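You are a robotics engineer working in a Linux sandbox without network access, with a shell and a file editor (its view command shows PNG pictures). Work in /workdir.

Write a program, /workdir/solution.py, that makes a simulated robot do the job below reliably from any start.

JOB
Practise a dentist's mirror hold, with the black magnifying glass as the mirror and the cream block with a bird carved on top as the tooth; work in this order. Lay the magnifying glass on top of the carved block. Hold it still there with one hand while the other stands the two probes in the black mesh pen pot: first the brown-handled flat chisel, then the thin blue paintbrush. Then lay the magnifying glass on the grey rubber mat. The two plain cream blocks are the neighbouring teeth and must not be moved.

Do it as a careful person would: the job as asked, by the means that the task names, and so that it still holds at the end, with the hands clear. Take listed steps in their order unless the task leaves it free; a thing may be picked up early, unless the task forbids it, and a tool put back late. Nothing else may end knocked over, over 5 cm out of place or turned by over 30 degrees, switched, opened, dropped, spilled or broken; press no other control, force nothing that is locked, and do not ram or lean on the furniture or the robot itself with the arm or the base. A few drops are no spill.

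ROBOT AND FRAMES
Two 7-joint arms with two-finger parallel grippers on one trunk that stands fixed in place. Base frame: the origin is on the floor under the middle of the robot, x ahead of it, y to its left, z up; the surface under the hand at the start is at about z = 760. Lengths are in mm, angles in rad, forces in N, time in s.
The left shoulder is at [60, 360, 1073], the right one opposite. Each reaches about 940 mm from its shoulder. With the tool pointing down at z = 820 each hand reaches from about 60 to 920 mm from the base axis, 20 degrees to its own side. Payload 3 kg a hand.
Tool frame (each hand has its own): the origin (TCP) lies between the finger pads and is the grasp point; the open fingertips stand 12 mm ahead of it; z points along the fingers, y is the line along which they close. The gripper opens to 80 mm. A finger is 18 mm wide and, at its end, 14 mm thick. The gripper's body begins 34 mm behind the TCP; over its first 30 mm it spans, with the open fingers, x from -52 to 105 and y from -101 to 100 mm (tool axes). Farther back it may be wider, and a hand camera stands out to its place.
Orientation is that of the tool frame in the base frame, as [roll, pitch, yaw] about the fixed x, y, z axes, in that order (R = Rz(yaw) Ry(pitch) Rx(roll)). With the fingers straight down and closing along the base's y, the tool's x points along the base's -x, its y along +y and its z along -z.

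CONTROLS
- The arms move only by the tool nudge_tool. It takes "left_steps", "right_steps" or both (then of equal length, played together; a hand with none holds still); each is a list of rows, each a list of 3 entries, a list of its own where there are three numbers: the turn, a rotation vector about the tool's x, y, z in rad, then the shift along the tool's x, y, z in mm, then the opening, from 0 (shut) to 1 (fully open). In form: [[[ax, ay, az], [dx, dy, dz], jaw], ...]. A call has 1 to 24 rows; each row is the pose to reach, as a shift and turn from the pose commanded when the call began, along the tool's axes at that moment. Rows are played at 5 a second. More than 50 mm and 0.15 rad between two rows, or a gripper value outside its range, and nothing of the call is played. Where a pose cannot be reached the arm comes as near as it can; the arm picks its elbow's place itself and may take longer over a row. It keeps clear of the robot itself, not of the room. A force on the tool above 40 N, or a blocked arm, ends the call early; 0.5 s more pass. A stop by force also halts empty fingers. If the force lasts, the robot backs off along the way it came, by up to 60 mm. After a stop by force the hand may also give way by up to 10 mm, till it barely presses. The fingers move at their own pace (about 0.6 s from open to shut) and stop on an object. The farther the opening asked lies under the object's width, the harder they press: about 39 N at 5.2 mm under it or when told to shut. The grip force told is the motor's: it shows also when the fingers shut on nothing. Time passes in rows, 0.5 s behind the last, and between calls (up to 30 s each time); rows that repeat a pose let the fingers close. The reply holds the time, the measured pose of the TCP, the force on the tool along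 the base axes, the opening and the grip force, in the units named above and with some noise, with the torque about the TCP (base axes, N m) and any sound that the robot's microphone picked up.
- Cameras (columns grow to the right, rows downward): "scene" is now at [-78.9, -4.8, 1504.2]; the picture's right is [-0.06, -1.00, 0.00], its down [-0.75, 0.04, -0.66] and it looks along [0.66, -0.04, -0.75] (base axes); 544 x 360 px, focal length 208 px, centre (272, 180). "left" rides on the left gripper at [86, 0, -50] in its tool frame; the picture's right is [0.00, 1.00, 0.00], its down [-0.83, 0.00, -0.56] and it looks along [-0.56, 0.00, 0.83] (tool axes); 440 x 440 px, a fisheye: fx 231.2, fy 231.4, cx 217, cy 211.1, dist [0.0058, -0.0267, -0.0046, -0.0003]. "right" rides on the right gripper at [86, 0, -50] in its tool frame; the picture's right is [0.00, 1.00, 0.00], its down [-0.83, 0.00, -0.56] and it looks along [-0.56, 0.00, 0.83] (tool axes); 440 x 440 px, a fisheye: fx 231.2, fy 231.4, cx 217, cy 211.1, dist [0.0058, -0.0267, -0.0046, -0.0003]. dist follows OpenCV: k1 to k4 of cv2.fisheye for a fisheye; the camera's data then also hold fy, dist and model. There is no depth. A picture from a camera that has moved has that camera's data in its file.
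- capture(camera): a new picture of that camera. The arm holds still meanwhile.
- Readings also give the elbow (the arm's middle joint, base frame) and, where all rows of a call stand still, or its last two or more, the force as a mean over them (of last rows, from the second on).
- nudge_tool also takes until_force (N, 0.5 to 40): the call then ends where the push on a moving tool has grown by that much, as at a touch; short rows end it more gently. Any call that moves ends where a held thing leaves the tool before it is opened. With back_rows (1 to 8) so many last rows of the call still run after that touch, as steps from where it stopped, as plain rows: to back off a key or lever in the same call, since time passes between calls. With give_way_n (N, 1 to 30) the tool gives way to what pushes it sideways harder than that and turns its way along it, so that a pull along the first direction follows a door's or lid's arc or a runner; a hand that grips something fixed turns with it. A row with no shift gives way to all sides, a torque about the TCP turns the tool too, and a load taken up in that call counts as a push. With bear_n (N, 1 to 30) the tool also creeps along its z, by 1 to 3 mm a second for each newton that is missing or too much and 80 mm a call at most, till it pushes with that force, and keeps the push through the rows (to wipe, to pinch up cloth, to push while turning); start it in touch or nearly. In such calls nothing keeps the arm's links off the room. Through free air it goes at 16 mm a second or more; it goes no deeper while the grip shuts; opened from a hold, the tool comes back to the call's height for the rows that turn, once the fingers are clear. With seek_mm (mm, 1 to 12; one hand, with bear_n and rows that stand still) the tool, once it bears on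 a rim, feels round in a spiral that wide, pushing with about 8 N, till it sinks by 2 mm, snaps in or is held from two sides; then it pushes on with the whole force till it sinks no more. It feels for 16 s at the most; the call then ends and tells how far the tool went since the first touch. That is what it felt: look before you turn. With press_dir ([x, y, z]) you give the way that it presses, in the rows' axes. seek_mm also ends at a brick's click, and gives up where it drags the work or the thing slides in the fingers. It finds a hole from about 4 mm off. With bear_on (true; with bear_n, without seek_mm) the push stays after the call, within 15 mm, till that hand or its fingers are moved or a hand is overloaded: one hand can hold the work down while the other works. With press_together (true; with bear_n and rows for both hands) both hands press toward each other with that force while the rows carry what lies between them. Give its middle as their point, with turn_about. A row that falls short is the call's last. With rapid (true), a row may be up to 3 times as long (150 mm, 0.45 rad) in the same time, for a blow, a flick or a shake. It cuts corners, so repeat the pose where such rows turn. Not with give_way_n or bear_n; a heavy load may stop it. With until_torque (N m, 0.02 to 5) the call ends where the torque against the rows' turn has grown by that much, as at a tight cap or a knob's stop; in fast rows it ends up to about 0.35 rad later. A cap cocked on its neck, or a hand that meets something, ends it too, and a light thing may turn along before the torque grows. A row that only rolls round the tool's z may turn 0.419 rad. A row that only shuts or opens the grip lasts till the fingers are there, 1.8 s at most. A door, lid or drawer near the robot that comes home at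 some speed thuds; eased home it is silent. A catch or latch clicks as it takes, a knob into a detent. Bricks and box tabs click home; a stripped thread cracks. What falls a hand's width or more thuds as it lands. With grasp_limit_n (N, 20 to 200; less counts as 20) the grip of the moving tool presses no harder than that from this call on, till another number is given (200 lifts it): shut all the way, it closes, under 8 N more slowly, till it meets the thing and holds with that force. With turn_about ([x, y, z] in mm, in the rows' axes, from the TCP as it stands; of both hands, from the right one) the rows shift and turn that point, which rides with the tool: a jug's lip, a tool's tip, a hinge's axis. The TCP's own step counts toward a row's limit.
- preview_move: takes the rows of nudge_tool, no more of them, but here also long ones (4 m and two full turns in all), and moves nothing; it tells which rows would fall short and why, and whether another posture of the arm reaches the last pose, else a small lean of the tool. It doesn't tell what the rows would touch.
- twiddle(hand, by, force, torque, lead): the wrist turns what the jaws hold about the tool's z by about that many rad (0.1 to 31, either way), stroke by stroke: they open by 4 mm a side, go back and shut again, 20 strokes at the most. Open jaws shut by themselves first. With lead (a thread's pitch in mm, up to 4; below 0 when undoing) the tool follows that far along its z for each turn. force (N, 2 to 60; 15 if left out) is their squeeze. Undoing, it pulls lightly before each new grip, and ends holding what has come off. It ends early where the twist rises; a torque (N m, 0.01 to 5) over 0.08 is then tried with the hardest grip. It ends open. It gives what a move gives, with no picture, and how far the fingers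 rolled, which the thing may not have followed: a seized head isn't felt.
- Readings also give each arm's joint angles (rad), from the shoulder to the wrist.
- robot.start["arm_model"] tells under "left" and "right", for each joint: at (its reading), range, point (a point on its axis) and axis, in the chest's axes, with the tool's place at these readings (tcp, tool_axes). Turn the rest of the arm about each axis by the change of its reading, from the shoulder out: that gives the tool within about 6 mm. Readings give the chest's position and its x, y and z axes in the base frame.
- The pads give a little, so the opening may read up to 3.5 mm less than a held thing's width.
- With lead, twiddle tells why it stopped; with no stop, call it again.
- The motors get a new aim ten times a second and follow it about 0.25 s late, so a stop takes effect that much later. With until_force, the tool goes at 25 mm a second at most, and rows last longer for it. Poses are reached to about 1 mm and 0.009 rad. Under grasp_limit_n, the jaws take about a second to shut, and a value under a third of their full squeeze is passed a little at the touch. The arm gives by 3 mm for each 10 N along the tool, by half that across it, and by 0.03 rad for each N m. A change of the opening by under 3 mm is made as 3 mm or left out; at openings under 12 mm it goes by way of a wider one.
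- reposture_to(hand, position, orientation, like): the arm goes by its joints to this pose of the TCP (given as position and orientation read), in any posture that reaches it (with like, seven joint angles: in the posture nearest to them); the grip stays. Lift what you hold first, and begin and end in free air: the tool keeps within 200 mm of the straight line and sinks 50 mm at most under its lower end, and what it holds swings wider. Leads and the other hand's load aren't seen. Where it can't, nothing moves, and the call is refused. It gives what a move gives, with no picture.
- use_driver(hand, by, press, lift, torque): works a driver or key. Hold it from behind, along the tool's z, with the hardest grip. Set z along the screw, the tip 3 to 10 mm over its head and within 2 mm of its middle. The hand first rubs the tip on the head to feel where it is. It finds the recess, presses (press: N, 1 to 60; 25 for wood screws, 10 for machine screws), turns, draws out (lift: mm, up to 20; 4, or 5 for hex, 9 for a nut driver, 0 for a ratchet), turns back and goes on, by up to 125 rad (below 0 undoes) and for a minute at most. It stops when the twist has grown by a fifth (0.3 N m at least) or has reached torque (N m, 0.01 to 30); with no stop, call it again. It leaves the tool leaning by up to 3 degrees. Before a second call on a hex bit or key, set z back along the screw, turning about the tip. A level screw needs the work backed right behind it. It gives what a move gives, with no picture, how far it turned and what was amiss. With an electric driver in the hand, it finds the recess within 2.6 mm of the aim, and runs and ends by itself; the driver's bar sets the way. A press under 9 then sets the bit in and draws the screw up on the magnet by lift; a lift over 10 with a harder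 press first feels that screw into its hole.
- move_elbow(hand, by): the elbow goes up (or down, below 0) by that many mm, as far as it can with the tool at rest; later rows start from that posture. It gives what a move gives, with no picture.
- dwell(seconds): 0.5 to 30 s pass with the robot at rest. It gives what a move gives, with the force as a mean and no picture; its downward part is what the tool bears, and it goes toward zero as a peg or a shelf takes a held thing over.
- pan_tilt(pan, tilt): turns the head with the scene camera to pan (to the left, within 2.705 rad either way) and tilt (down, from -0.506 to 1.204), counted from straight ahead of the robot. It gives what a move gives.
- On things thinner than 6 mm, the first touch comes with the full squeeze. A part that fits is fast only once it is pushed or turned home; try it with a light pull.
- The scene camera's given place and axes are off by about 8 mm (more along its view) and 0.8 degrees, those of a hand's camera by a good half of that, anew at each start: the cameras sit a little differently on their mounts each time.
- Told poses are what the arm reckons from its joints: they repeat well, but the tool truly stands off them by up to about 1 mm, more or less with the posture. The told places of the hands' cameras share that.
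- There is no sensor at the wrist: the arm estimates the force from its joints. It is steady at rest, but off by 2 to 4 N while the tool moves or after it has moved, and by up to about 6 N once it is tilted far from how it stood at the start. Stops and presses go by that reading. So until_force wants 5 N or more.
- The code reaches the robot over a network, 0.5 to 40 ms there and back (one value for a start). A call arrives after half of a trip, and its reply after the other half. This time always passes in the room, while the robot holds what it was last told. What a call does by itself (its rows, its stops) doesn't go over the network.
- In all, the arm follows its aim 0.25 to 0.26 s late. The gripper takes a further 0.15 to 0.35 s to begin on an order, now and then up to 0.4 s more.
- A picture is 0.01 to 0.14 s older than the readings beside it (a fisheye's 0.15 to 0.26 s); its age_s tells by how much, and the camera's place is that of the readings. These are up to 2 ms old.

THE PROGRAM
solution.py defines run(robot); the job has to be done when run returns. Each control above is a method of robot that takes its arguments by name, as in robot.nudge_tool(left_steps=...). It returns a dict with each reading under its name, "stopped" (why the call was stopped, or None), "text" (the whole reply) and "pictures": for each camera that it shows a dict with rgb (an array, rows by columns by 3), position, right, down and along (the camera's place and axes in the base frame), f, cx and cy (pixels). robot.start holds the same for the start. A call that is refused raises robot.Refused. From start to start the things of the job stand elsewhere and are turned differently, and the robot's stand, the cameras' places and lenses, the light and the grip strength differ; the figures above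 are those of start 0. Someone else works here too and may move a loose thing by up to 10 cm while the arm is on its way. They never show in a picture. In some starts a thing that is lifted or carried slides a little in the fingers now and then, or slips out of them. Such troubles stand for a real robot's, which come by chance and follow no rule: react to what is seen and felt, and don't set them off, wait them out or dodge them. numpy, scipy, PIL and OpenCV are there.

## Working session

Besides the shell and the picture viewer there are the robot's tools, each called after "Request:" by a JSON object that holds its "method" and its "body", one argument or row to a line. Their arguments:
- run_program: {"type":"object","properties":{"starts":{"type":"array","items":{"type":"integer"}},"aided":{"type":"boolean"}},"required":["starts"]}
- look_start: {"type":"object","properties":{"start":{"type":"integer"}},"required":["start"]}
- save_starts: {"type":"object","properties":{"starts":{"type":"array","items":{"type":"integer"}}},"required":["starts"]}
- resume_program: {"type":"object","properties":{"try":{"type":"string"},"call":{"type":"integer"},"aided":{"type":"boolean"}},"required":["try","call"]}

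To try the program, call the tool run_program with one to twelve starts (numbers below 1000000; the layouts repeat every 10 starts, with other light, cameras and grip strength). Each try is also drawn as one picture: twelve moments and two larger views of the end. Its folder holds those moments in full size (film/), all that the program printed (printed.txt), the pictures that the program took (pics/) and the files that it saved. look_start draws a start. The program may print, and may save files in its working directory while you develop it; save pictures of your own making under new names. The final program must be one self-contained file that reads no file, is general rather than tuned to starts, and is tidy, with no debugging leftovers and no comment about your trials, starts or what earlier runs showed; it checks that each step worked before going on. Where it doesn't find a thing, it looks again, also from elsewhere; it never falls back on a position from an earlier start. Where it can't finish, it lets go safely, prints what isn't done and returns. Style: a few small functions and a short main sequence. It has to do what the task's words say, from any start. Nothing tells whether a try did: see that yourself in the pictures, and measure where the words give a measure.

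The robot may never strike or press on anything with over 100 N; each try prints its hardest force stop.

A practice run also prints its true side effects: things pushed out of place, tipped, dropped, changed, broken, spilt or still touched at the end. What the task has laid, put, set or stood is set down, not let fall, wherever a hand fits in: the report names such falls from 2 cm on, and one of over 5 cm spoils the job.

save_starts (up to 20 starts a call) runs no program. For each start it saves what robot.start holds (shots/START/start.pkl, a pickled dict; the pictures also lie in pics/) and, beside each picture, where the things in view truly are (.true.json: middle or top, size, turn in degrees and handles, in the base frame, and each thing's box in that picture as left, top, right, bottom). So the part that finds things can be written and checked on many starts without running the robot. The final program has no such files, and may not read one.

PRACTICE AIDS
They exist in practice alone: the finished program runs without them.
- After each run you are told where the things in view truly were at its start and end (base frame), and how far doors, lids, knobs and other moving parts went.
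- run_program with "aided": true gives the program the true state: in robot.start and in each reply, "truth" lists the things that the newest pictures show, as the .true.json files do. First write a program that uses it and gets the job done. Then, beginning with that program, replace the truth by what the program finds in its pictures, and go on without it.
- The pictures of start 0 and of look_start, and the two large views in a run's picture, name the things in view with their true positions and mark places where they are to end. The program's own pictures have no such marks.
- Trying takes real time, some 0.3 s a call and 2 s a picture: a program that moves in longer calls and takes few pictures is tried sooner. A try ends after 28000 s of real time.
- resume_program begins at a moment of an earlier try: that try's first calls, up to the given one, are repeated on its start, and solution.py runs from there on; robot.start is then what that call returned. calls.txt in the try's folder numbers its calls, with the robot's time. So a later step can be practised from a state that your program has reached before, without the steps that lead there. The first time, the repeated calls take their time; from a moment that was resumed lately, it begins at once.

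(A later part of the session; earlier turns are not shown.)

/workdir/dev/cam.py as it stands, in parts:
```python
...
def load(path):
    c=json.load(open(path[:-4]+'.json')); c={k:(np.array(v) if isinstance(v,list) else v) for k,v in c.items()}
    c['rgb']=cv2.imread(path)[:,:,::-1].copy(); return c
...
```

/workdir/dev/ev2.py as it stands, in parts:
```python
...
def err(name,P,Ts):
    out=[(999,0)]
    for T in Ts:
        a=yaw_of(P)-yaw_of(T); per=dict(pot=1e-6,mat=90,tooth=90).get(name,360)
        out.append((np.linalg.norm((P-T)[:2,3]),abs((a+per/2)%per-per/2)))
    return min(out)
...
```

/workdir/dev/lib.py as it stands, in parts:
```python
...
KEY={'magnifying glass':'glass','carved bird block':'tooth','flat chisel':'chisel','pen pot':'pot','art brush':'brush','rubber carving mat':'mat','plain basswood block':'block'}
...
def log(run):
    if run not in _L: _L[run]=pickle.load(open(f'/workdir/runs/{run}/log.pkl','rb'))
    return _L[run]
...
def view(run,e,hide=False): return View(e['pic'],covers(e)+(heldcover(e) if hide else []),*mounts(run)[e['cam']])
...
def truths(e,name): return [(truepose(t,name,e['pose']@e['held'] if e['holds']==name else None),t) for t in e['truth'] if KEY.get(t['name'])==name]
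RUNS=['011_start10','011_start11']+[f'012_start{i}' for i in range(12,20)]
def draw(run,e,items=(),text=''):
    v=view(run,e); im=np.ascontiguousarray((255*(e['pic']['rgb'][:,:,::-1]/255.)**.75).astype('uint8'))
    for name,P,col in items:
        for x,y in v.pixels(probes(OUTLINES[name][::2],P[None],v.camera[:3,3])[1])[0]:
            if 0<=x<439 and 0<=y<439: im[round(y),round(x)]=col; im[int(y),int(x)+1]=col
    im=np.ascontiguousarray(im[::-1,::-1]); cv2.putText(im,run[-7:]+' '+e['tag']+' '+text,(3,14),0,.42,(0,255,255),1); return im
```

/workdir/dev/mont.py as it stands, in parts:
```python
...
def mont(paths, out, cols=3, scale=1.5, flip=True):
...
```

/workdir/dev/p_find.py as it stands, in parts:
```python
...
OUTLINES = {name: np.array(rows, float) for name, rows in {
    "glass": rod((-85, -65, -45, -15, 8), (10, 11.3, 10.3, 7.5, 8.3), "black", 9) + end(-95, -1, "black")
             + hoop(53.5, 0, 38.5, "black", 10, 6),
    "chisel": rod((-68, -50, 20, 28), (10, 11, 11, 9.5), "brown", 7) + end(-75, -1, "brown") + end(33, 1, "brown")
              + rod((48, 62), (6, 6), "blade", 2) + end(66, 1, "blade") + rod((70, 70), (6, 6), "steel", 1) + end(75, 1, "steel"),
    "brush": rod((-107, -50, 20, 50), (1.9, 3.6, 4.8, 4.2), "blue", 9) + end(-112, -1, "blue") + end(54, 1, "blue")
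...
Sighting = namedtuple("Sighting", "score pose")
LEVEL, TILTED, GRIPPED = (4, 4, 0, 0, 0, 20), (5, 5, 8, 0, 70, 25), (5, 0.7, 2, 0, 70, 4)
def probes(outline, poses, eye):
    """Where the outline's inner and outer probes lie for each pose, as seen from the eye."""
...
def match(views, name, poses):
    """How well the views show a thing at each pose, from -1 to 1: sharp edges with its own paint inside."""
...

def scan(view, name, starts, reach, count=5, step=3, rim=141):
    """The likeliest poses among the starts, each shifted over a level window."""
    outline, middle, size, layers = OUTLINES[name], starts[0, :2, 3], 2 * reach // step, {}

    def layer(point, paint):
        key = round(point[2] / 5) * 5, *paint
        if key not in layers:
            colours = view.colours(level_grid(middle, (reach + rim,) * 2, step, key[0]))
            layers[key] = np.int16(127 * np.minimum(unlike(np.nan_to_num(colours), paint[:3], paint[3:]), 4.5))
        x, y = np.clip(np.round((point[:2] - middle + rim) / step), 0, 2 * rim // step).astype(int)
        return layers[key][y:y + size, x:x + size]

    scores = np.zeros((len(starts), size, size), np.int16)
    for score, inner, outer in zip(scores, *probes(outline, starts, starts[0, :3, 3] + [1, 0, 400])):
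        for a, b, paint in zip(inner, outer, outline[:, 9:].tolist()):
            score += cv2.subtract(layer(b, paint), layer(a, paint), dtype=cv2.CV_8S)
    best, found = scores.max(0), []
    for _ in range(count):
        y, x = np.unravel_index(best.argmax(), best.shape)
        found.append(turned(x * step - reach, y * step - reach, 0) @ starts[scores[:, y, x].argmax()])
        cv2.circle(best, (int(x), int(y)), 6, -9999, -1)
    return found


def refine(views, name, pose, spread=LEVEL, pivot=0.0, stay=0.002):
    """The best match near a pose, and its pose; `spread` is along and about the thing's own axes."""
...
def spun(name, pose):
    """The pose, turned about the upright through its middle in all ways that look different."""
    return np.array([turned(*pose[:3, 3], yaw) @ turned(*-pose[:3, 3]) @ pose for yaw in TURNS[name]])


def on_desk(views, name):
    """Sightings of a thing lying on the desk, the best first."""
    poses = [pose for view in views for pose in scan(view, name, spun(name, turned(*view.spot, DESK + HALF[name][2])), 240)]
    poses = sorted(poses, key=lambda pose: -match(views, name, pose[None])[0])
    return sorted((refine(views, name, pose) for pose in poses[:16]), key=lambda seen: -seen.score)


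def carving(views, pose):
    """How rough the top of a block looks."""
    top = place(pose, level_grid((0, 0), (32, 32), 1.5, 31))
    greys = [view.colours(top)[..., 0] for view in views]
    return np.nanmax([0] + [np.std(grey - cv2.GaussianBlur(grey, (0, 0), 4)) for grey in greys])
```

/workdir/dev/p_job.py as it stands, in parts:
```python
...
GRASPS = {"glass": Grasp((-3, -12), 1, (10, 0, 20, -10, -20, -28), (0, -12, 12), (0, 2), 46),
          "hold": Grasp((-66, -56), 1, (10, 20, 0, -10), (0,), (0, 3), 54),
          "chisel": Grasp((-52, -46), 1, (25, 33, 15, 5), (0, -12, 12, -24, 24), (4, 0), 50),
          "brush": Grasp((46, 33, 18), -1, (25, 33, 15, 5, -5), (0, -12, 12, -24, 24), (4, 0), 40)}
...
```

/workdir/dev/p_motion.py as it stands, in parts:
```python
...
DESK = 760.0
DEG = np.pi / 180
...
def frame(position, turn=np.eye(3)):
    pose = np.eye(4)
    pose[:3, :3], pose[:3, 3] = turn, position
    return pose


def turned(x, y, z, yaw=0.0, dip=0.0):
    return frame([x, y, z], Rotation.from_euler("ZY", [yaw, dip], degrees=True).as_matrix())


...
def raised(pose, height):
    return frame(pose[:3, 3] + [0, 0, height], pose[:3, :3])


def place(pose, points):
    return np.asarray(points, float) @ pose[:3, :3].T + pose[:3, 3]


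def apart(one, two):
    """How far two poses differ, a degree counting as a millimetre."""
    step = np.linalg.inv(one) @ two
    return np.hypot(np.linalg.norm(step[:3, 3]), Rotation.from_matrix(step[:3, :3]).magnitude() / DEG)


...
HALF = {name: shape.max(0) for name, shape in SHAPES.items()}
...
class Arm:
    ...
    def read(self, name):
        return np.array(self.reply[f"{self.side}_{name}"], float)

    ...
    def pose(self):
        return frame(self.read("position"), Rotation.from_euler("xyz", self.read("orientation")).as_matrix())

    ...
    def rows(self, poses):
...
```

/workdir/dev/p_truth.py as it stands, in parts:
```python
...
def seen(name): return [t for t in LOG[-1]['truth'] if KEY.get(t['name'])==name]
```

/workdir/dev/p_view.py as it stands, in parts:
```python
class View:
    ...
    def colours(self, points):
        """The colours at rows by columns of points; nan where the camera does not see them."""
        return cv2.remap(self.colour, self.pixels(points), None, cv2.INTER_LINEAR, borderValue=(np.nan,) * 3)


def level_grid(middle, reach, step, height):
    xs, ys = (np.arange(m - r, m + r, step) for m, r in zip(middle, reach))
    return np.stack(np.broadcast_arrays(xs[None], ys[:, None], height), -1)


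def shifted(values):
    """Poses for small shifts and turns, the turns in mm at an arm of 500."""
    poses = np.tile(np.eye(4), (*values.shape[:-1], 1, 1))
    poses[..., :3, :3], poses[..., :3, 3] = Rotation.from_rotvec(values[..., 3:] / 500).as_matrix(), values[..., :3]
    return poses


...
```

```bash
cd /workdir && python - <<'E'
s=open('dev/p_find.py').read()
s=s.replace("count=5, step","count=20, step")
a=s.index('def on_desk'); b=s.index('def carving')
s=s[:a]+'''def sightings(views, name, windows, count, spread=LEVEL):
    """The best few sightings in (view, starts, reach) windows, the best first."""
    poses = [pose for view, starts, reach in windows for pose in scan(view, name, starts, reach)]
    poses.sort(key=lambda pose: -match(views, name, pose[None])[0])
    return sorted((refine(views, name, pose, spread) for pose in poses[:count]), key=lambda seen: -seen.score)


def on_desk(views, name):
    return sightings(views, name, [(view, spun(name, turned(*view.spot, DESK + HALF[name][2])), 240) for view in views], 20)


def anywhere(views, name, things):
    """The best sighting of a thing: on the desk, on the tooth, in the pot or lying aslant."""
    found = on_desk(views, name)[:3]
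    if name == "glass":
        starts = spun(name, raised(frame(things["tooth"][:3, 3]), 38.5))
        found += sightings(views, name, [(view, starts, 75) for view in views], 4)[:1]
    if name in ("chisel", "brush"):
        foot = GRASPS[name].toward
        starts = np.array([raised(frame(things["pot"][:3, 3]), -46) @ turned(0, 0, 0, yaw, foot * dip) @ turned(-foot * HALF[name][0], 0, 0)
                           for dip, yaw in product(range(80, 50, -5), range(0, 360, 10))])
        found += sightings(views, name, [(view, starts, 36) for view in views], 6, TILTED)[:1]
    if name in GRASPS:
        found += [Sighting(score - 0.1, pose) for score, pose in (refine(views, name, seen.pose, TILTED) for seen in found)]
    return max(found, key=lambda seen: seen.score)


def tracked(view, name, pose):
    """Where one view shows a thing that was last seen at this pose."""
    near, far = refine([view], name, pose), sightings([view], name, [(view, spun(name, pose), 90)], 3)[0]
    return far if far.score > near.score + 0.15 else near


def in_hand(view, name, tool, held):
    """How a thing sits between the fingers, which let it slide and pivot."""
    return refine([view], name, tool @ held, GRIPPED, -held[:3, 3] @ held[:3, 0], 0.01)


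'''+s[b:]
open('dev/p_find.py','w').write(s)
E
cat > dev/ev3.py <<'E'
exec(open('/workdir/dev/ev2.py').read().split("if __name__")[0])
import warnings; warnings.simplefilter('ignore')
pc=lambda a,q:np.percentile(a,q).round(2).tolist()
def vis(v,n,T): return np.isfinite(v.colours(probes(OUTLINES[n],T[None],v.camera[:3,3])[0])[...,0]).mean()
def looks():
    R={}; rng=np.random.default_rng(1); W=[]
    for r in RUNS:
        for i,e in enumerate(log(r)):
            k,n,tg,h=(e['tag'].split(':')+['']*3)[:4]
            if k=='put' and tg!='None': n=tg
            elif k!='take': continue
            tr=truths(e,n)
            if not tr: continue
            T=tr[0][0]; v=view(r,e,True)
            s,P=tracked(v,n,T@shifted(rng.normal(size=6)*[2,2,0,0,0,10]))
            a=rng.uniform(0,6.28); F=turned(60*np.cos(a),60*np.sin(a),0)@T
            s2,P2=tracked(v,n,F)
            fake=s2 if apart(P2,F)<15 else -1
            R.setdefault((k,n,h if k=='put' else h+('T' if T[2,3]>800 else '')),[]).append((s,*err(n,P,[T]),fake,vis(v,n,T),r,i,P))
    for k,a in R.items():
        b=np.array([x[:5] for x in a]); print(k,len(a),'score',pc(b[:,0],[0,10,50]),'err',pc(b[:,1],[50,90,100]),pc(b[:,2],[50,100]),'fake',pc(b[:,3],[80,100]),'vis',pc(b[:,4],[0,50]))
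        x=min(a,key=lambda x:x[0]-x[1]/50); W.append((x[0]-x[1]/50,k,x))
    W.sort(key=lambda w:w[0]); mont([draw(x[5],log(x[5])[x[6]],[(k[1],x[7],(0,255,0))],'%.2f e%.0f'%x[:2]) for _,k,x in W if k[1]!='pot'][:8],'v/a.png',4,1,flip=False)
def hands():
    R={}; rng=np.random.default_rng(1); W=[]
    for r in RUNS:
        for i,e in enumerate(log(r)):
            n=e['holds']
            if not n or not truths(e,n): continue
            T=truths(e,n)[0][0]; v=view(r,e); H=np.linalg.inv(e['pose'])@T; H[1,3]=0
            H=H@turned(0,0,0) ; p=-H[:3,3]@H[:3,0]; foot=[GRASPS[n].toward*HALF[n][0],0,0]
            row=[]
            for d in ((0,0),(rng.choice([-8,8]),rng.choice([-10,10]))):
                H2=H@turned(p,0,0,0,d[1])@turned(d[0]-p,0,0)
                s,P=in_hand(v,n,e['pose'],H2); row+=[s,np.linalg.norm(place(P,foot)-place(T,foot))]
            R.setdefault((n,e['tag'].split(':',2)[2]),[]).append((*row,r,i,P))
    for k,a in R.items():
        b=np.array([x[:4] for x in a]); print(k,len(a),'score',pc(b[:,0],[0,10,50]),'footerr',pc(b[:,1],[50,90,100]),'perturbed',pc(b[:,2],[0,50]),pc(b[:,3],[50,90,100]))
        x=max(a,key=lambda x:x[1]); W.append((x[1],k,x))
    W.sort(key=lambda w:-w[0]); mont([draw(x[4],log(x[4])[x[5]],[(k[0],x[6],(0,255,0))],'%.2f e%.0f'%x[:2]) for _,k,x in W][:8],'v/b.png',4,1,flip=False)
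def seeks():
    for r in RUNS:
        L=log(r); out=[]
        for i,e in enumerate(L):
            if not re.match('seek.*330',e['tag']): continue
            n=e['tag'].split(':')[1]; tr=truths(e,n) or truths(L[i-1],n)
            if not tr: continue
            T=tr[0][0]; V=[view(r,x,True) for x in L[i-1:i+1]]; s,P=anywhere(V,n,e['things'])
            out.append('%s z%.0f %.2f e%.0f/%.0f'%(n[0],T[2,3],s,np.linalg.norm((P-T)[:3,3]),np.arccos(min(1,P[:3,0]@T[:3,0]))/DEG))
        print(r[-2:],' | '.join(out),flush=True)
for f in sys.argv[1:]: globals()[f]()
E
export OMP_NUM_THREADS=1; python dev/ev3.py looks hands > /tmp/t1 2>&1 & python dev/ev3.py seeks > /tmp/t2 2>&1; wait; cat /tmp/t1 /tmp/t2 | cut -c1-260
```

```text
('take', 'brush', '40') 13 score [0.78, 0.78, 0.79] err [0.95, 1.59, 1.85] [0.32, 1.09] fake [-1.0, -1.0] vis [1.0, 1.0]
('take', 'brush', '6') 13 score [0.7, 0.72, 0.78] err [1.02, 1.78, 2.09] [0.38, 1.43] fake [-1.0, -1.0] vis [0.97, 1.0]
('take', 'brush', '0') 13 score [0.52, 0.61, 0.73] err [1.1, 1.76, 2.47] [0.35, 1.39] fake [-1.0, -1.0] vis [0.81, 0.88]
('take', 'glass', '40') 12 score [0.49, 0.57, 0.62] err [1.1, 3.42, 4.43] [0.4, 2.3] fake [-1.0, -1.0] vis [1.0, 1.0]
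('take', 'glass', '6') 12 score [0.42, 0.48, 0.59] err [1.58, 2.19, 4.25] [1.26, 2.24] fake [-1.0, -1.0] vis [0.82, 1.0]
('take', 'glass', '0') 11 score [0.37, 0.43, 0.54] err [2.91, 10.36, 16.49] [1.33, 3.32] fake [-1.0, -1.0] vis [0.66, 0.79]
('put', 'tooth', '30') 10 score [0.0, 0.14, 0.31] err [8.29, 23.79, 78.81] [0.97, 31.38] fake [-1.0, 0.0] vis [0.0, 0.3]
('put', 'tooth', '8') 10 score [0.0, 0.15, 0.25] err [5.0, 26.08, 77.59] [2.28, 27.88] fake [-1.0, -1.0] vis [0.0, 0.34]
('put', 'tooth', '-5') 10 score [0.06, 0.11, 0.21] err [5.18, 12.43, 31.81] [1.85, 13.93] fake [-1.0, -1.0] vis [0.06, 0.36]
('take', 'glass', '40T') 19 score [0.34, 0.4, 0.48] err [1.59, 4.54, 8.29] [0.38, 1.39] fake [-1.0, -1.0] vis [1.0, 1.0]
('take', 'glass', '6T') 19 score [0.31, 0.38, 0.47] err [2.83, 4.93, 7.01] [0.27, 1.13] fake [-1.0, -1.0] vis [1.0, 1.0]
('take', 'glass', '0T') 19 score [0.24, 0.31, 0.47] err [12.15, 35.58, 89.85] [1.47, 173.73] fake [-1.0, -1.0] vis [0.78, 1.0]
('take', 'chisel', '40') 10 score [0.51, 0.52, 0.57] err [1.18, 1.36, 1.64] [0.42, 0.98] fake [-1.0, -1.0] vis [1.0, 1.0]
('take', 'chisel', '6') 10 score [0.42, 0.47, 0.57] err [1.45, 1.86, 2.19] [0.21, 0.99] fake [-1.0, -1.0] vis [1.0, 1.0]
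('take', 'chisel', '0') 10 score [0.34, 0.39, 0.48] err [2.2, 2.98, 3.51] [0.29, 0.43] fake [-0.79, 0.18] vis [0.96, 1.0]
('put', 'pot', '110') 20 score [0.0, 0.0, 0.32] err [3.7, 68.73, 105.98] [0.0, 0.0] fake [-1.0, 0.11] vis [0.0, 0.13]
('put', 'pot', '60') 19 score [0.21, 0.22, 0.4] err [3.15, 20.2, 75.39] [0.0, 0.0] fake [-1.0, 0.21] vis [0.0, 0.21]
('put', 'pot', '10') 19 score [0.18, 0.28, 0.41] err [1.74, 5.41, 20.96] [0.0, 0.0] fake [-1.0, 0.22] vis [0.3, 0.48]
('put', 'pot', '-6') 19 score [0.33, 0.35, 0.41] err [3.96, 5.89, 17.06] [0.0, 0.0] fake [-1.0, 0.34] vis [0.54, 0.7]
('put', 'mat', '30') 9 score [0.57, 0.65, 0.71] err [1.16, 1.95, 2.21] [0.56, 0.77] fake [-1.0, -1.0] vis [0.28, 0.62]
('put', 'mat', '8') 9 score [0.69, 0.71, 0.73] err [1.09, 1.49, 1.68] [0.09, 0.46] fake [-1.0, -1.0] vis [0.56, 0.62]
('put', 'mat', '-5') 9 score [0.69, 0.7, 0.71] err [1.37, 1.79, 2.27] [0.19, 1.32] fake [-1.0, -1.0] vis [0.62, 0.62]
('brush', 'None:') 1 score [0.69, 0.69, 0.69] footerr [1.67, 1.67, 1.67] perturbed [0.65, 0.65] [1.79, 1.79, 1.79]
('brush', 'None:30') 1 score [0.65, 0.65, 0.65] footerr [7.55, 7.55, 7.55] perturbed [0.6, 0.6] [7.61, 7.61, 7.61]
('brush', 'None:8') 1 score [0.63, 0.63, 0.63] footerr [7.2, 7.2, 7.2] perturbed [0.58, 0.58] [5.48, 5.48, 5.48]
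('brush', 'None:-5') 1 score [0.63, 0.63, 0.63] footerr [11.0, 11.0, 11.0] perturbed [0.6, 0.6] [12.47, 12.47, 12.47]
('glass', 'tooth:') 10 score [0.24, 0.24, 0.45] footerr [4.75, 9.47, 12.86] perturbed [0.12, 0.39] [9.46, 25.08, 36.87]
('glass', 'tooth:30') 10 score [0.18, 0.29, 0.45] footerr [4.79, 13.24, 17.34] perturbed [0.06, 0.39] [17.23, 36.54, 45.42]
('glass', 'tooth:8') 10 score [0.19, 0.29, 0.45] footerr [3.13, 9.57, 13.09] perturbed [0.12, 0.36] [9.98, 27.17, 39.57]
('glass', 'tooth:-5') 10 score [0.23, 0.29, 0.44] footerr [3.33, 12.1, 17.63] perturbed [0.18, 0.35] [9.77, 24.5, 31.92]
('chisel', 'pot:') 10 score [0.34, 0.35, 0.48] footerr [4.69, 10.32, 11.68] perturbed [0.23, 0.43] [5.66, 10.03, 10.52]
('chisel', 'pot:110') 10 score [0.02, 0.18, 0.27] footerr [3.15, 5.48, 5.91] perturbed [-0.02, 0.22] [3.94, 12.0, 17.25]
('chisel', 'pot:60') 10 score [0.11, 0.17, 0.25] footerr [3.21, 7.24, 7.43] perturbed [0.08, 0.21] [3.36, 5.54, 14.67]
('chisel', 'pot:10') 10 score [-0.06, 0.01, 0.18] footerr [3.93, 5.03, 6.36] perturbed [-0.21, 0.1] [14.79, 43.54, 56.15]
('chisel', 'pot:-6') 10 score [-0.28, -0.27, -0.19] footerr [17.78, 31.7, 39.33] perturbed [-0.26, -0.19] [18.64, 45.11, 47.4]
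('brush', 'pot:') 11 score [0.51, 0.54, 0.66] footerr [5.46, 12.57, 14.69] perturbed [0.45, 0.6] [13.67, 44.84, 66.09]
('brush', 'pot:110') 10 score [0.41, 0.45, 0.62] footerr [9.64, 17.97, 28.15] perturbed [0.4, 0.57] [8.69, 31.35, 51.69]
('brush', 'pot:60') 9 score [0.5, 0.51, 0.63] footerr [11.12, 13.37, 14.92] perturbed [0.46, 0.57] [12.01, 35.72, 44.3]
('brush', 'pot:10') 9 score [0.48, 0.5, 0.57] footerr [14.1, 23.28, 33.55] perturbed [0.45, 0.53] [14.66, 32.5, 48.13]
('brush', 'pot:-6') 9 score [0.4, 0.43, 0.49] footerr [10.64, 26.86, 39.95] perturbed [0.32, 0.51] [15.88, 37.24, 56.04]
('glass', 'mat:') 9 score [0.38, 0.38, 0.44] footerr [5.0, 17.19, 18.68] perturbed [0.2, 0.39] [9.51, 18.31, 18.77]
('glass', 'mat:30') 9 score [0.27, 0.33, 0.37] footerr [7.58, 17.71, 24.98] perturbed [0.16, 0.38] [9.08, 21.86, 32.56]
('glass', 'mat:8') 9 score [0.19, 0.32, 0.37] footerr [3.39, 17.85, 17.9] perturbed [0.1, 0.37] [20.31, 26.81, 29.15]
('glass', 'mat:-5') 9 score [0.35, 0.35, 0.38] footerr [4.09, 13.01, 18.61] perturbed [0.19, 0.33] [13.74, 34.83, 49.85]
('brush', ':250') 1 score [0.14, 0.14, 0.14] footerr [49.33, 49.33, 49.33] perturbed [0.26, 0.26] [45.22, 45.22, 45.22]
('brush', ':330') 1 score [0.53, 0.53, 0.53] footerr [56.05, 56.05, 56.05] perturbed [0.36, 0.36] [44.0, 44.0, 44.0]
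10 b z765 0.87 e1/0 | g z829 0.75 e3/1 | c z837 0.40 e5/4 | b z857 0.79 e5/1 | g z772 0.50 e5/3
11 g z769 0.75 e3/0 | g z829 0.69 e2/1 | c z836 0.41 e308/78 | b z857 0.77 e6/1 | g z772 0.44 e9/5
12 g z829 0.67 e1/1 | c z837 0.31 e6/0 | b z765 0.87 e1/2 | b z765 0.89 e1/2 | p z809 0.50 e1/103
13 g z829 0.86 e2/1 | c z828 0.48 e5/3 | b z858 0.72 e2/1 | g z772 0.69 e4/1
14 g z829 0.79 e2/1 | c z837 0.45 e6/1 | b z857 0.86 e6/2 | g z772 0.41 e16/19
15 g z769 0.83 e1/1 | g z829 0.76 e3/1 | c z828 0.43 e8/2 | b z859 0.72 e5/0 | g z772 0.43 e25/14
16 g z829 0.78 e3/1 | c z828 0.45 e5/4 | b z859 0.74 e8/2 | g z772 0.60 e5/1
17 g z829 0.69 e4/2 | c z828 0.47 e5/5 | b z858 0.70 e5/0 | g z772 0.50 e18/14
18 g z829 0.72 e1/1 | c z828 0.40 e3/3 | b z859 0.61 e3/4 | g z772 0.53 e5/1
19 g z829 0.70 e1/1 | c z837 0.34 e3/3 | b z857 0.80 e2/2 | g z772 0.50 e4/1
```

```bash
cd /workdir && cat > /tmp/a.py <<'E'
exec(open('/workdir/dev/lib.py').read())
# in-hand motion from the true middle alone (tool frame), relative to the last picture before the grip
for r in sorted(glob.glob('runs/*/log.pkl')):
    L=pickle.load(open(r,'rb')); rows={}
    if not L or 'holds' not in L[0]: continue
    for i,e in enumerate(L):
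        n=e['holds']; t=[t for t in e['truth'] if KEY.get(t['name'])==n]
        if not n or not t: continue
        if e['tag'].startswith('carry'): key=(n,i); H0=e['held']; rows[key]=[]
        d=place(np.linalg.inv(e['pose']@H0),t[0]['centre']); exp=abs((e['pose']@H0)[2,0])
        rows[key].append('%.0f,%.0f'%(d[0],d[2])+('(%.0f/%.0f)'%(t[0]['tilt'],np.arcsin(exp)/DEG) if n!='glass' or t[0]['tilt']>2 else ''))
    print(r[14:16],' | '.join(k[0][0]+' '+' '.join(v[:4]) for k,v in rows.items()))
E
python /tmp/a.py; grep -h "slid\|DROP\|moved" runs/0{06,07,08,09,10}*/printed.txt | cut -c1-110 | head -50
```

```text
10 b -1,1(3/0) -1,1(5/3) -1,0(2/2) -1,1(3/2) | g -2,1 -0,1 -1,0 -1,1 | c -1,-0(0/0) -1,-0(86/86) -1,0(86/86) -1,-1(86/86) | b -1,-0(0/0) -1,0(86/86) -0,-0(86/86) -0,0(86/86) | g -0,0 1,0 0,-0 0,0
11 g 1,-0 1,-0 1,-0 0,0 | c 1,-0(0/0) 1,-1(86/86) 0,-1(86/86) -0,-1(86/86) | b -0,-1(0/0) -2,2(74/78) -2,2(78/82) -2,2(78/82) | g -1,-0 -0,-0 -1,-0 0,-0
12 g -0,-0 2,-0 2,-0 2,-1 | c 0,0(0/0) 0,-3(88/86) 1,-3(87/84) 2,-3(86/84) | b -1,1(1/0) | b 1,-0(36/36) -1,-0(116/86) 5,-7(57/7) 7,-9(45/36)
13 g -0,1 1,-0 0,-0 0,0 | c -1,-1(1/0) -1,-0(86/86) -1,-0(86/86) -2,0(86/86) | b -0,0(0/0) 0,-1(78/78) 0,-0(78/78) 0,0(78/78) | g -0,0 -0,0 -1,-0 0,0
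14 g -0,0 -0,-0 1,0 1,-0 | c 2,-1(0/0) 1,-1(86/86) 2,-1(86/86) 2,-1(86/86) | b -0,-0(0/0) 1,-1(86/86) 1,-0(86/86) 1,-0(86/86) | g -1,-0 -1,0 -1,0 -1,0
15 g 0,0 0,-0 0,0 0,-0 | c 0,-0(1/0) 0,-0(86/86) 1,0(86/86) 0,-0(86/86) | b -0,-0(0/0) 1,-0(78/78) -1,-1(78/78) -0,-0(78/78) | g 0,0 -0,0 -0,1 0,1
16 g 2,0 1,0 2,0 1,0 | c 1,0(1/0) 2,-4(90/86) 3,-4(86/82) 2,-4(86/81) | b 0,-0(0/0) -1,0(78/78) -1,0(78/78) -1,-1(78/78) | g 0,-0 -1,-0 -1,1 -0,0
17 g 0,0 1,-0 1,0 1,-0 | c -0,-0(0/0) -0,-1(86/86) -0,-1(86/86) -0,-1(86/86) | b 1,-0(0/0) 0,-1(86/86) -0,-0(86/86) 0,-0(86/86) | g 1,-0 1,-0 0,-0 0,0
18 g -0,-0 0,-0 0,0 -0,-0 | c 0,-0(0/0) 0,-1(86/86) -0,-1(86/86) -0,-1(86/86) | b -0,-17(17/0) -1,-17(77/61) -1,-17(77/61) -1,-18(77/61) | g 0,-0 1,0 2,-0 1,0
19 g 0,0 -0,0 0,1 -0,0 | c 0,-0(0/0) -1,-1(86/86) -0,-1(86/86) -0,-0(87/86) | b -0,0(0/0) 1,-1(86/86) 0,-1(86/86) 1,-0(86/86) | g 1,-0 1,0 1,0 1,0
   ** moved chisel lost chisel [496.0, 55.0, 772.0] -50.0 -> [487.0, 66.0, 771.0] -38.0 0 [760.0, 781.0] L [ 4
   ** moved chisel left chisel [416.0, 204.0, 839.0] -40.0 -> [417.0, 205.0, 828.0] -40.0 57 [759.0, 897.0] L 
   ** moved brush lost brush [323.0, 123.0, 766.0] -87.0 -> [325.0, 115.0, 765.0] -87.0 36 [758.0, 772.0] L [ 
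   ** moved brush left brush [395.0, 191.0, 876.0] 134.0 -> [389.0, 212.0, 858.0] 139.0 66 [762.0, 954.0] L [ 
   ** moved chisel left chisel [389.0, 208.0, 838.0] -19.0 -> [390.0, 211.0, 828.0] -23.0 57 [759.0, 897.0] L 
   ** moved brush left brush [369.0, 195.0, 876.0] 161.0 -> [362.0, 208.0, 858.0] 160.0 54 [764.0, 952.0] L [ 
   ** moved glass laid mat glass [567.0, -317.0, 784.0] 126.0 -> [567.0, -316.0, 772.0] 126.0 0 [763.0, 781.0]
   ** moved chisel lost chisel [321.0, 378.0, 948.0] 6.0 -> [303.0, 384.0, 836.0] -15.0 73 [761.0, 912.0] L [ 
   ** moved chisel left chisel [435.0, 299.0, 839.0] -27.0 -> [438.0, 300.0, 828.0] -26.0 57 [759.0, 897.0] L 
   ** moved brush left brush [420.0, 273.0, 876.0] -118.0 -> [423.0, 268.0, 875.0] -102.0 79 [764.0, 987.0] L 
   ** moved glass after [364.0, -71.0, 914.0] -22.0 -> [365.0, -72.0, 769.0] -22.0 0 [760.0, 778.0] L [ 649.  
   ** moved glass after [365.0, -72.0, 923.0] -22.0 -> [365.0, -72.0, 769.0] -22.0 0 [760.0, 778.0] L [ 649.  
   ** moved glass after [364.0, -71.0, 924.0] -23.0 -> [364.0, -71.0, 769.0] -23.0 0 [760.0, 778.0] L [ 649.  
   ** moved chisel back chisel [413.0, 438.0, 838.0] 18.0 -> [409.0, 439.0, 837.0] 12.0 75 [761.0, 913.0] L [4
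   ** moved brush lost brush [378.0, 86.0, 837.0] 79.0 -> [384.0, 114.0, 765.0] 79.0 0 [760.0, 770.0] L [ 384.
   ** moved chisel back brush [409.0, 439.0, 837.0] 12.0 -> [424.0, 444.0, 828.0] 21.0 57 [759.0, 897.0] L [48
   ** moved brush back brush [428.0, 437.0, 875.0] -158.0 -> [411.0, 418.0, 859.0] -150.0 63 [763.0, 955.0] L 
   ** moved glass low glass [350.0, -445.0, 769.0] -72.0 -> [377.0, -410.0, 769.0] -72.0 0 [760.0, 778.0] L [ 
   ** moved glass hover glass [377.0, -410.0, 769.0] -72.0 -> [399.0, -383.0, 769.0] -74.0 0 [760.0, 778.0] L 
```

View /workdir/v/b.png

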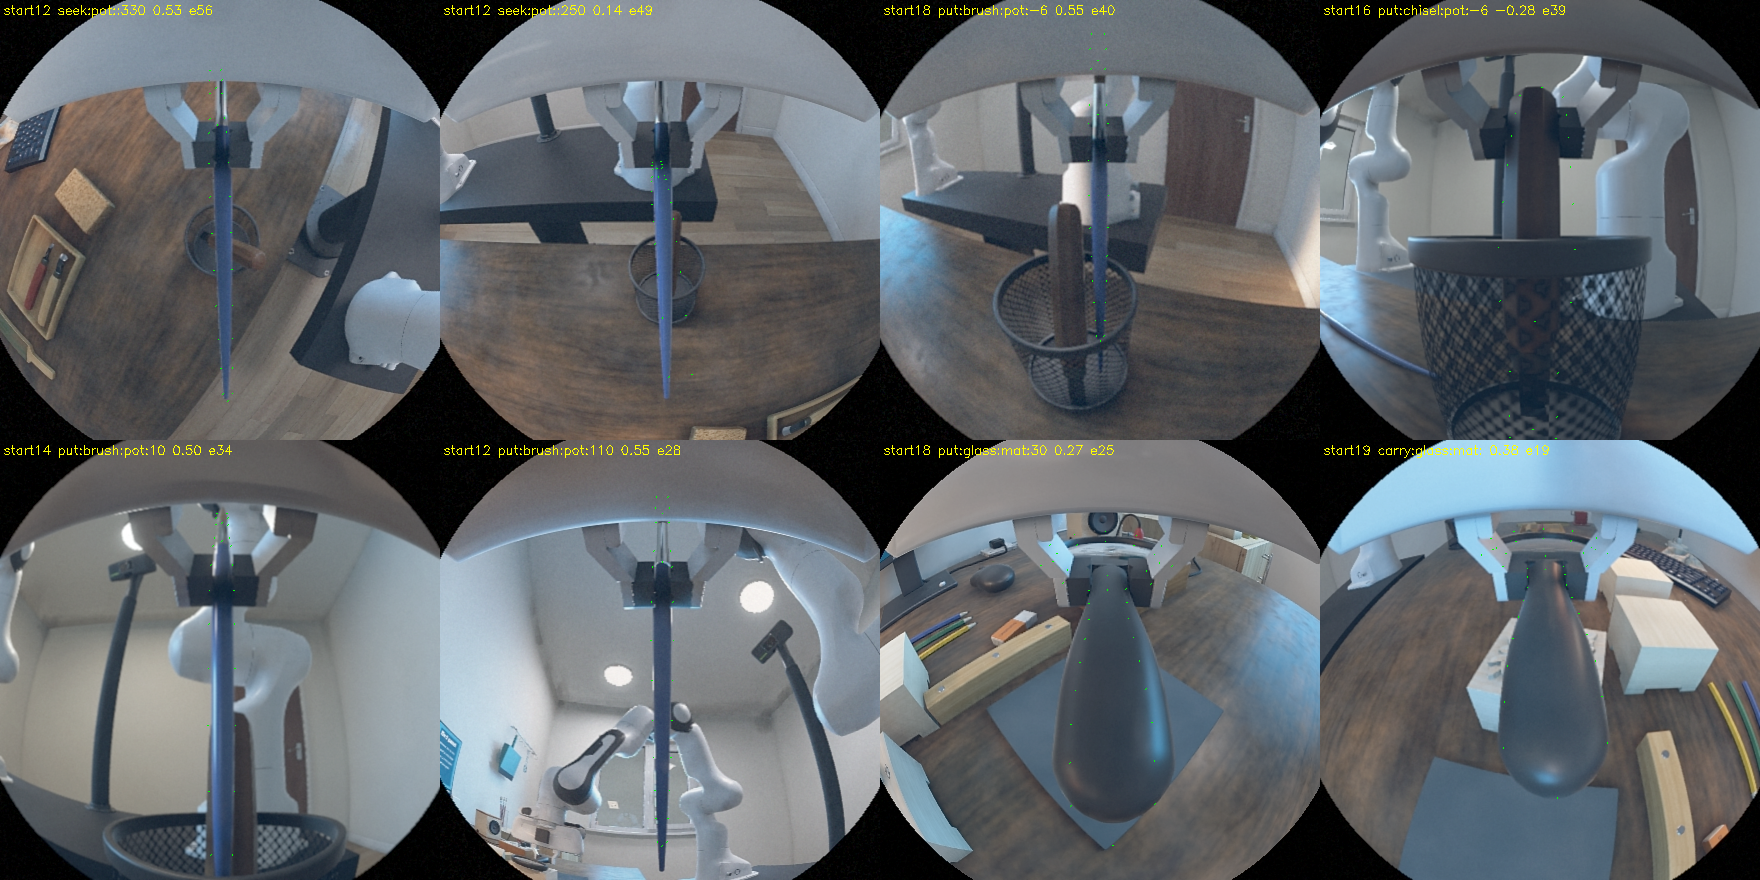

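```bash
cd /workdir && cat > /tmp/a.py <<'E'
exec(open('/workdir/dev/ev2.py').read().split("if __name__")[0])
ims=[]
for r,n in (('012_start14','glass'),('012_start15','glass'),('011_start11','chisel'),('012_start12','chisel')):
    L=log(r); i=[i for i,e in enumerate(L) if re.match(f'seek:{n}.*330',e['tag'])][-1]; e=L[i]
    T=truths(e,n)[0][0]; V=[view(r,x,True) for x in L[i-1:i+1]]; s,P=anywhere(V,n,e['things']); s2,P2=refine(V,n,T)
    print(r,round(s,2),P[:3,3].round(),P[:3,0].round(2),'true',round(s2,2),T[:3,3],T[:3,0].round(2),P2[:3,3].round(),match(V,n,P2[None]),[v.camera[:3,3].round() for v in V])
    ims+=[draw(r,x,[(n,P,(0,0,255)),(n,P2,(0,255,0))]) for x in L[i-1:i+1]]
mont(ims,'v/a.png',4,1,flip=False)
E
python /tmp/a.py 2>&1 | grep -v Warn
```

```text
012_start14 0.41 [ 625. -288.  769.] [ 0.62 -0.79  0.  ] true 0.37 [ 613. -299.  772.] [ 0.84 -0.54 -0.  ] [ 613. -299.  772.] [0.54840795] [array([ 596., -272., 1022.]), array([ 613., -332., 1101.])]
012_start15 0.43 [ 624. -293.  750.] [ 0.84 -0.51  0.17] true 0.35 [ 627. -282.  772.] [ 0.74 -0.67 -0.  ] [ 624. -286.  772.] [0.35163165] [array([ 643., -252.,  999.]), array([ 625., -250., 1079.])]
011_start11 0.41 [576. 446. 770.] [1.   0.04 0.  ] true 0.23 [379. 219. 836.] [ 0.21 -0.2  -0.96] [380. 219. 834.] [0.22656358] [array([ 376.,  240., 1039.]), array([ 350.,  206., 1094.])]
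012_start12 0.31 [304. 373. 843.] [ 0.25  0.06 -0.97] true 0.29 [303. 372. 837.] [ 0.25  0.06 -0.97] [302. 373. 840.] [0.29556047] [array([ 310.,  379., 1020.]), array([ 316.,  387., 1100.])]
```

View /workdir/v/a.png

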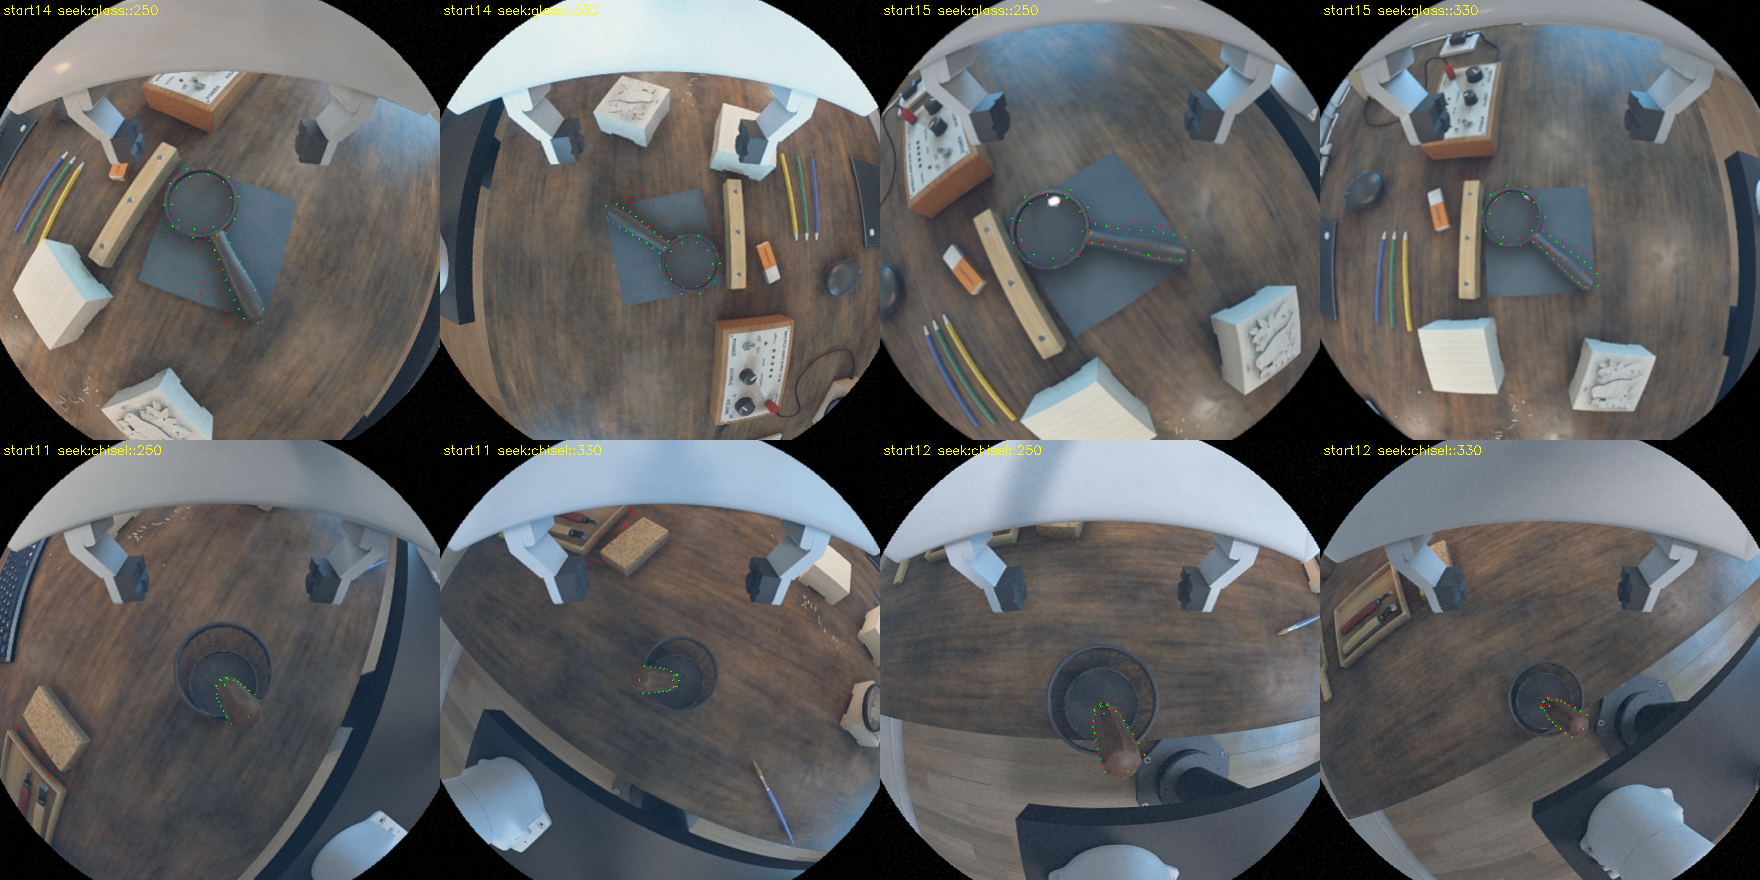

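```bash
cd /workdir && cat > /tmp/a.py <<'E'
exec(open('/workdir/dev/ev2.py').read().split("if __name__")[0])
import warnings; warnings.simplefilter('ignore')
ims=[]
def tall(views):
    heights=np.arange(0,90,6); fits=[]
    for h in heights:
        grid=level_grid((560,0),(300,640),3,DESK+h)
        G=np.array([v.colours(grid)[...,0] for v in views]); G=G-np.array([cv2.GaussianBlur(g,(0,0),2) for g in G])
        G[np.array([np.linalg.norm(grid-v.camera[:3,3],axis=2)>560 for v in views])]=np.nan
        n=np.isfinite(G).sum(0); s=np.nansum(G,0)**2; q=np.nansum(G**2,0)
        fits.append(cv2.blur(np.float32((s-q)/np.maximum(n-1,1)),(9,9))/(cv2.blur(np.float32(q),(9,9))+.004))
    fits=np.array(fits); return heights[fits.argmax(0)],fits.max(0)
for r in ('011_start10','012_start13','012_start15','012_start18'):
    V=[view(r,e) for e in log(r)[:8]]; t=time.time(); H,F=tall(V); print(time.time()-t)
    g=np.nan_to_num(np.nanmedian([v.colours(level_grid((560,0),(300,640),3,DESK))[...,0] for v in V],0)); im=cv2.cvtColor(np.uint8(np.clip(g*120+80,0,255)),cv2.COLOR_GRAY2BGR)
    m=(F>.55)&(H>=30); im[m]=cv2.applyColorMap(np.uint8(H*3),cv2.COLORMAP_JET)[m]
    ims.append(np.ascontiguousarray(im.transpose(1,0,2)[::-1,::-1]))
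mont(ims,'v/a.png',2,1.6,flip=False)
E
python /tmp/a.py 2>&1 | grep -v Warn
```

```text
0.778862714767456
0.715273380279541
0.7566282749176025
0.7485291957855225
```

View /workdir/v/a.png

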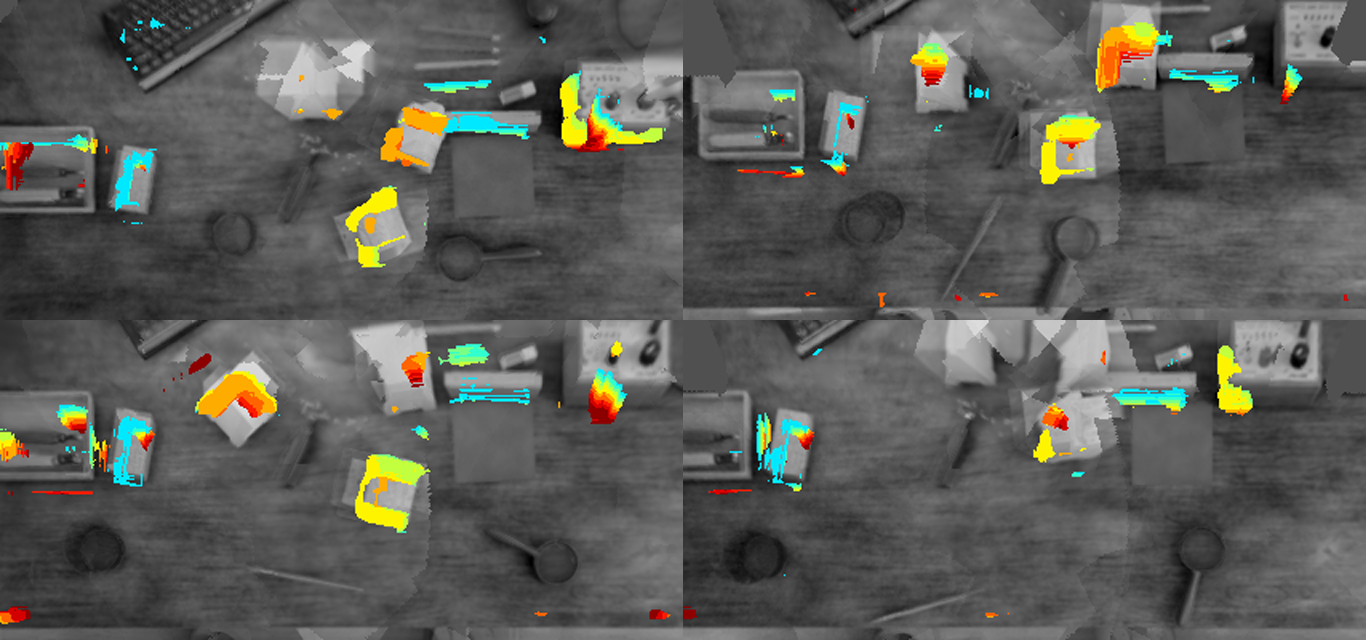

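```bash
cd /workdir && cat > /tmp/a.py <<'E'
exec(open('/workdir/dev/ev2.py').read().split("if __name__")[0])
import warnings; warnings.simplefilter('ignore')
ims=[]
for r in ('011_start10','012_start13','012_start15','012_start18','012_start14','012_start17'):
    V=[view(r,e) for e in log(r)[:8]]
    grid=level_grid((560,0),(300,640),3,DESK+55); G=np.array([v.colours(grid)[...,0] for v in V])
    m=(np.isfinite(G).sum(0)>1)&(np.nanmin(G,0)>.3)
    g=np.nan_to_num(np.nanmedian([v.colours(level_grid((560,0),(300,640),3,DESK))[...,0] for v in V],0)); im=cv2.cvtColor(np.uint8(np.clip(g*120+80,0,255)),cv2.COLOR_GRAY2BGR)
    im[m,2]=255; im[m,:2]//=3
    ims.append(np.ascontiguousarray(im.transpose(1,0,2)[::-1,::-1]))
mont(ims,'v/a.png',3,1.1,flip=False)
E
python /tmp/a.py 2>&1 | grep -v Warn
```

```text
(no output)
```

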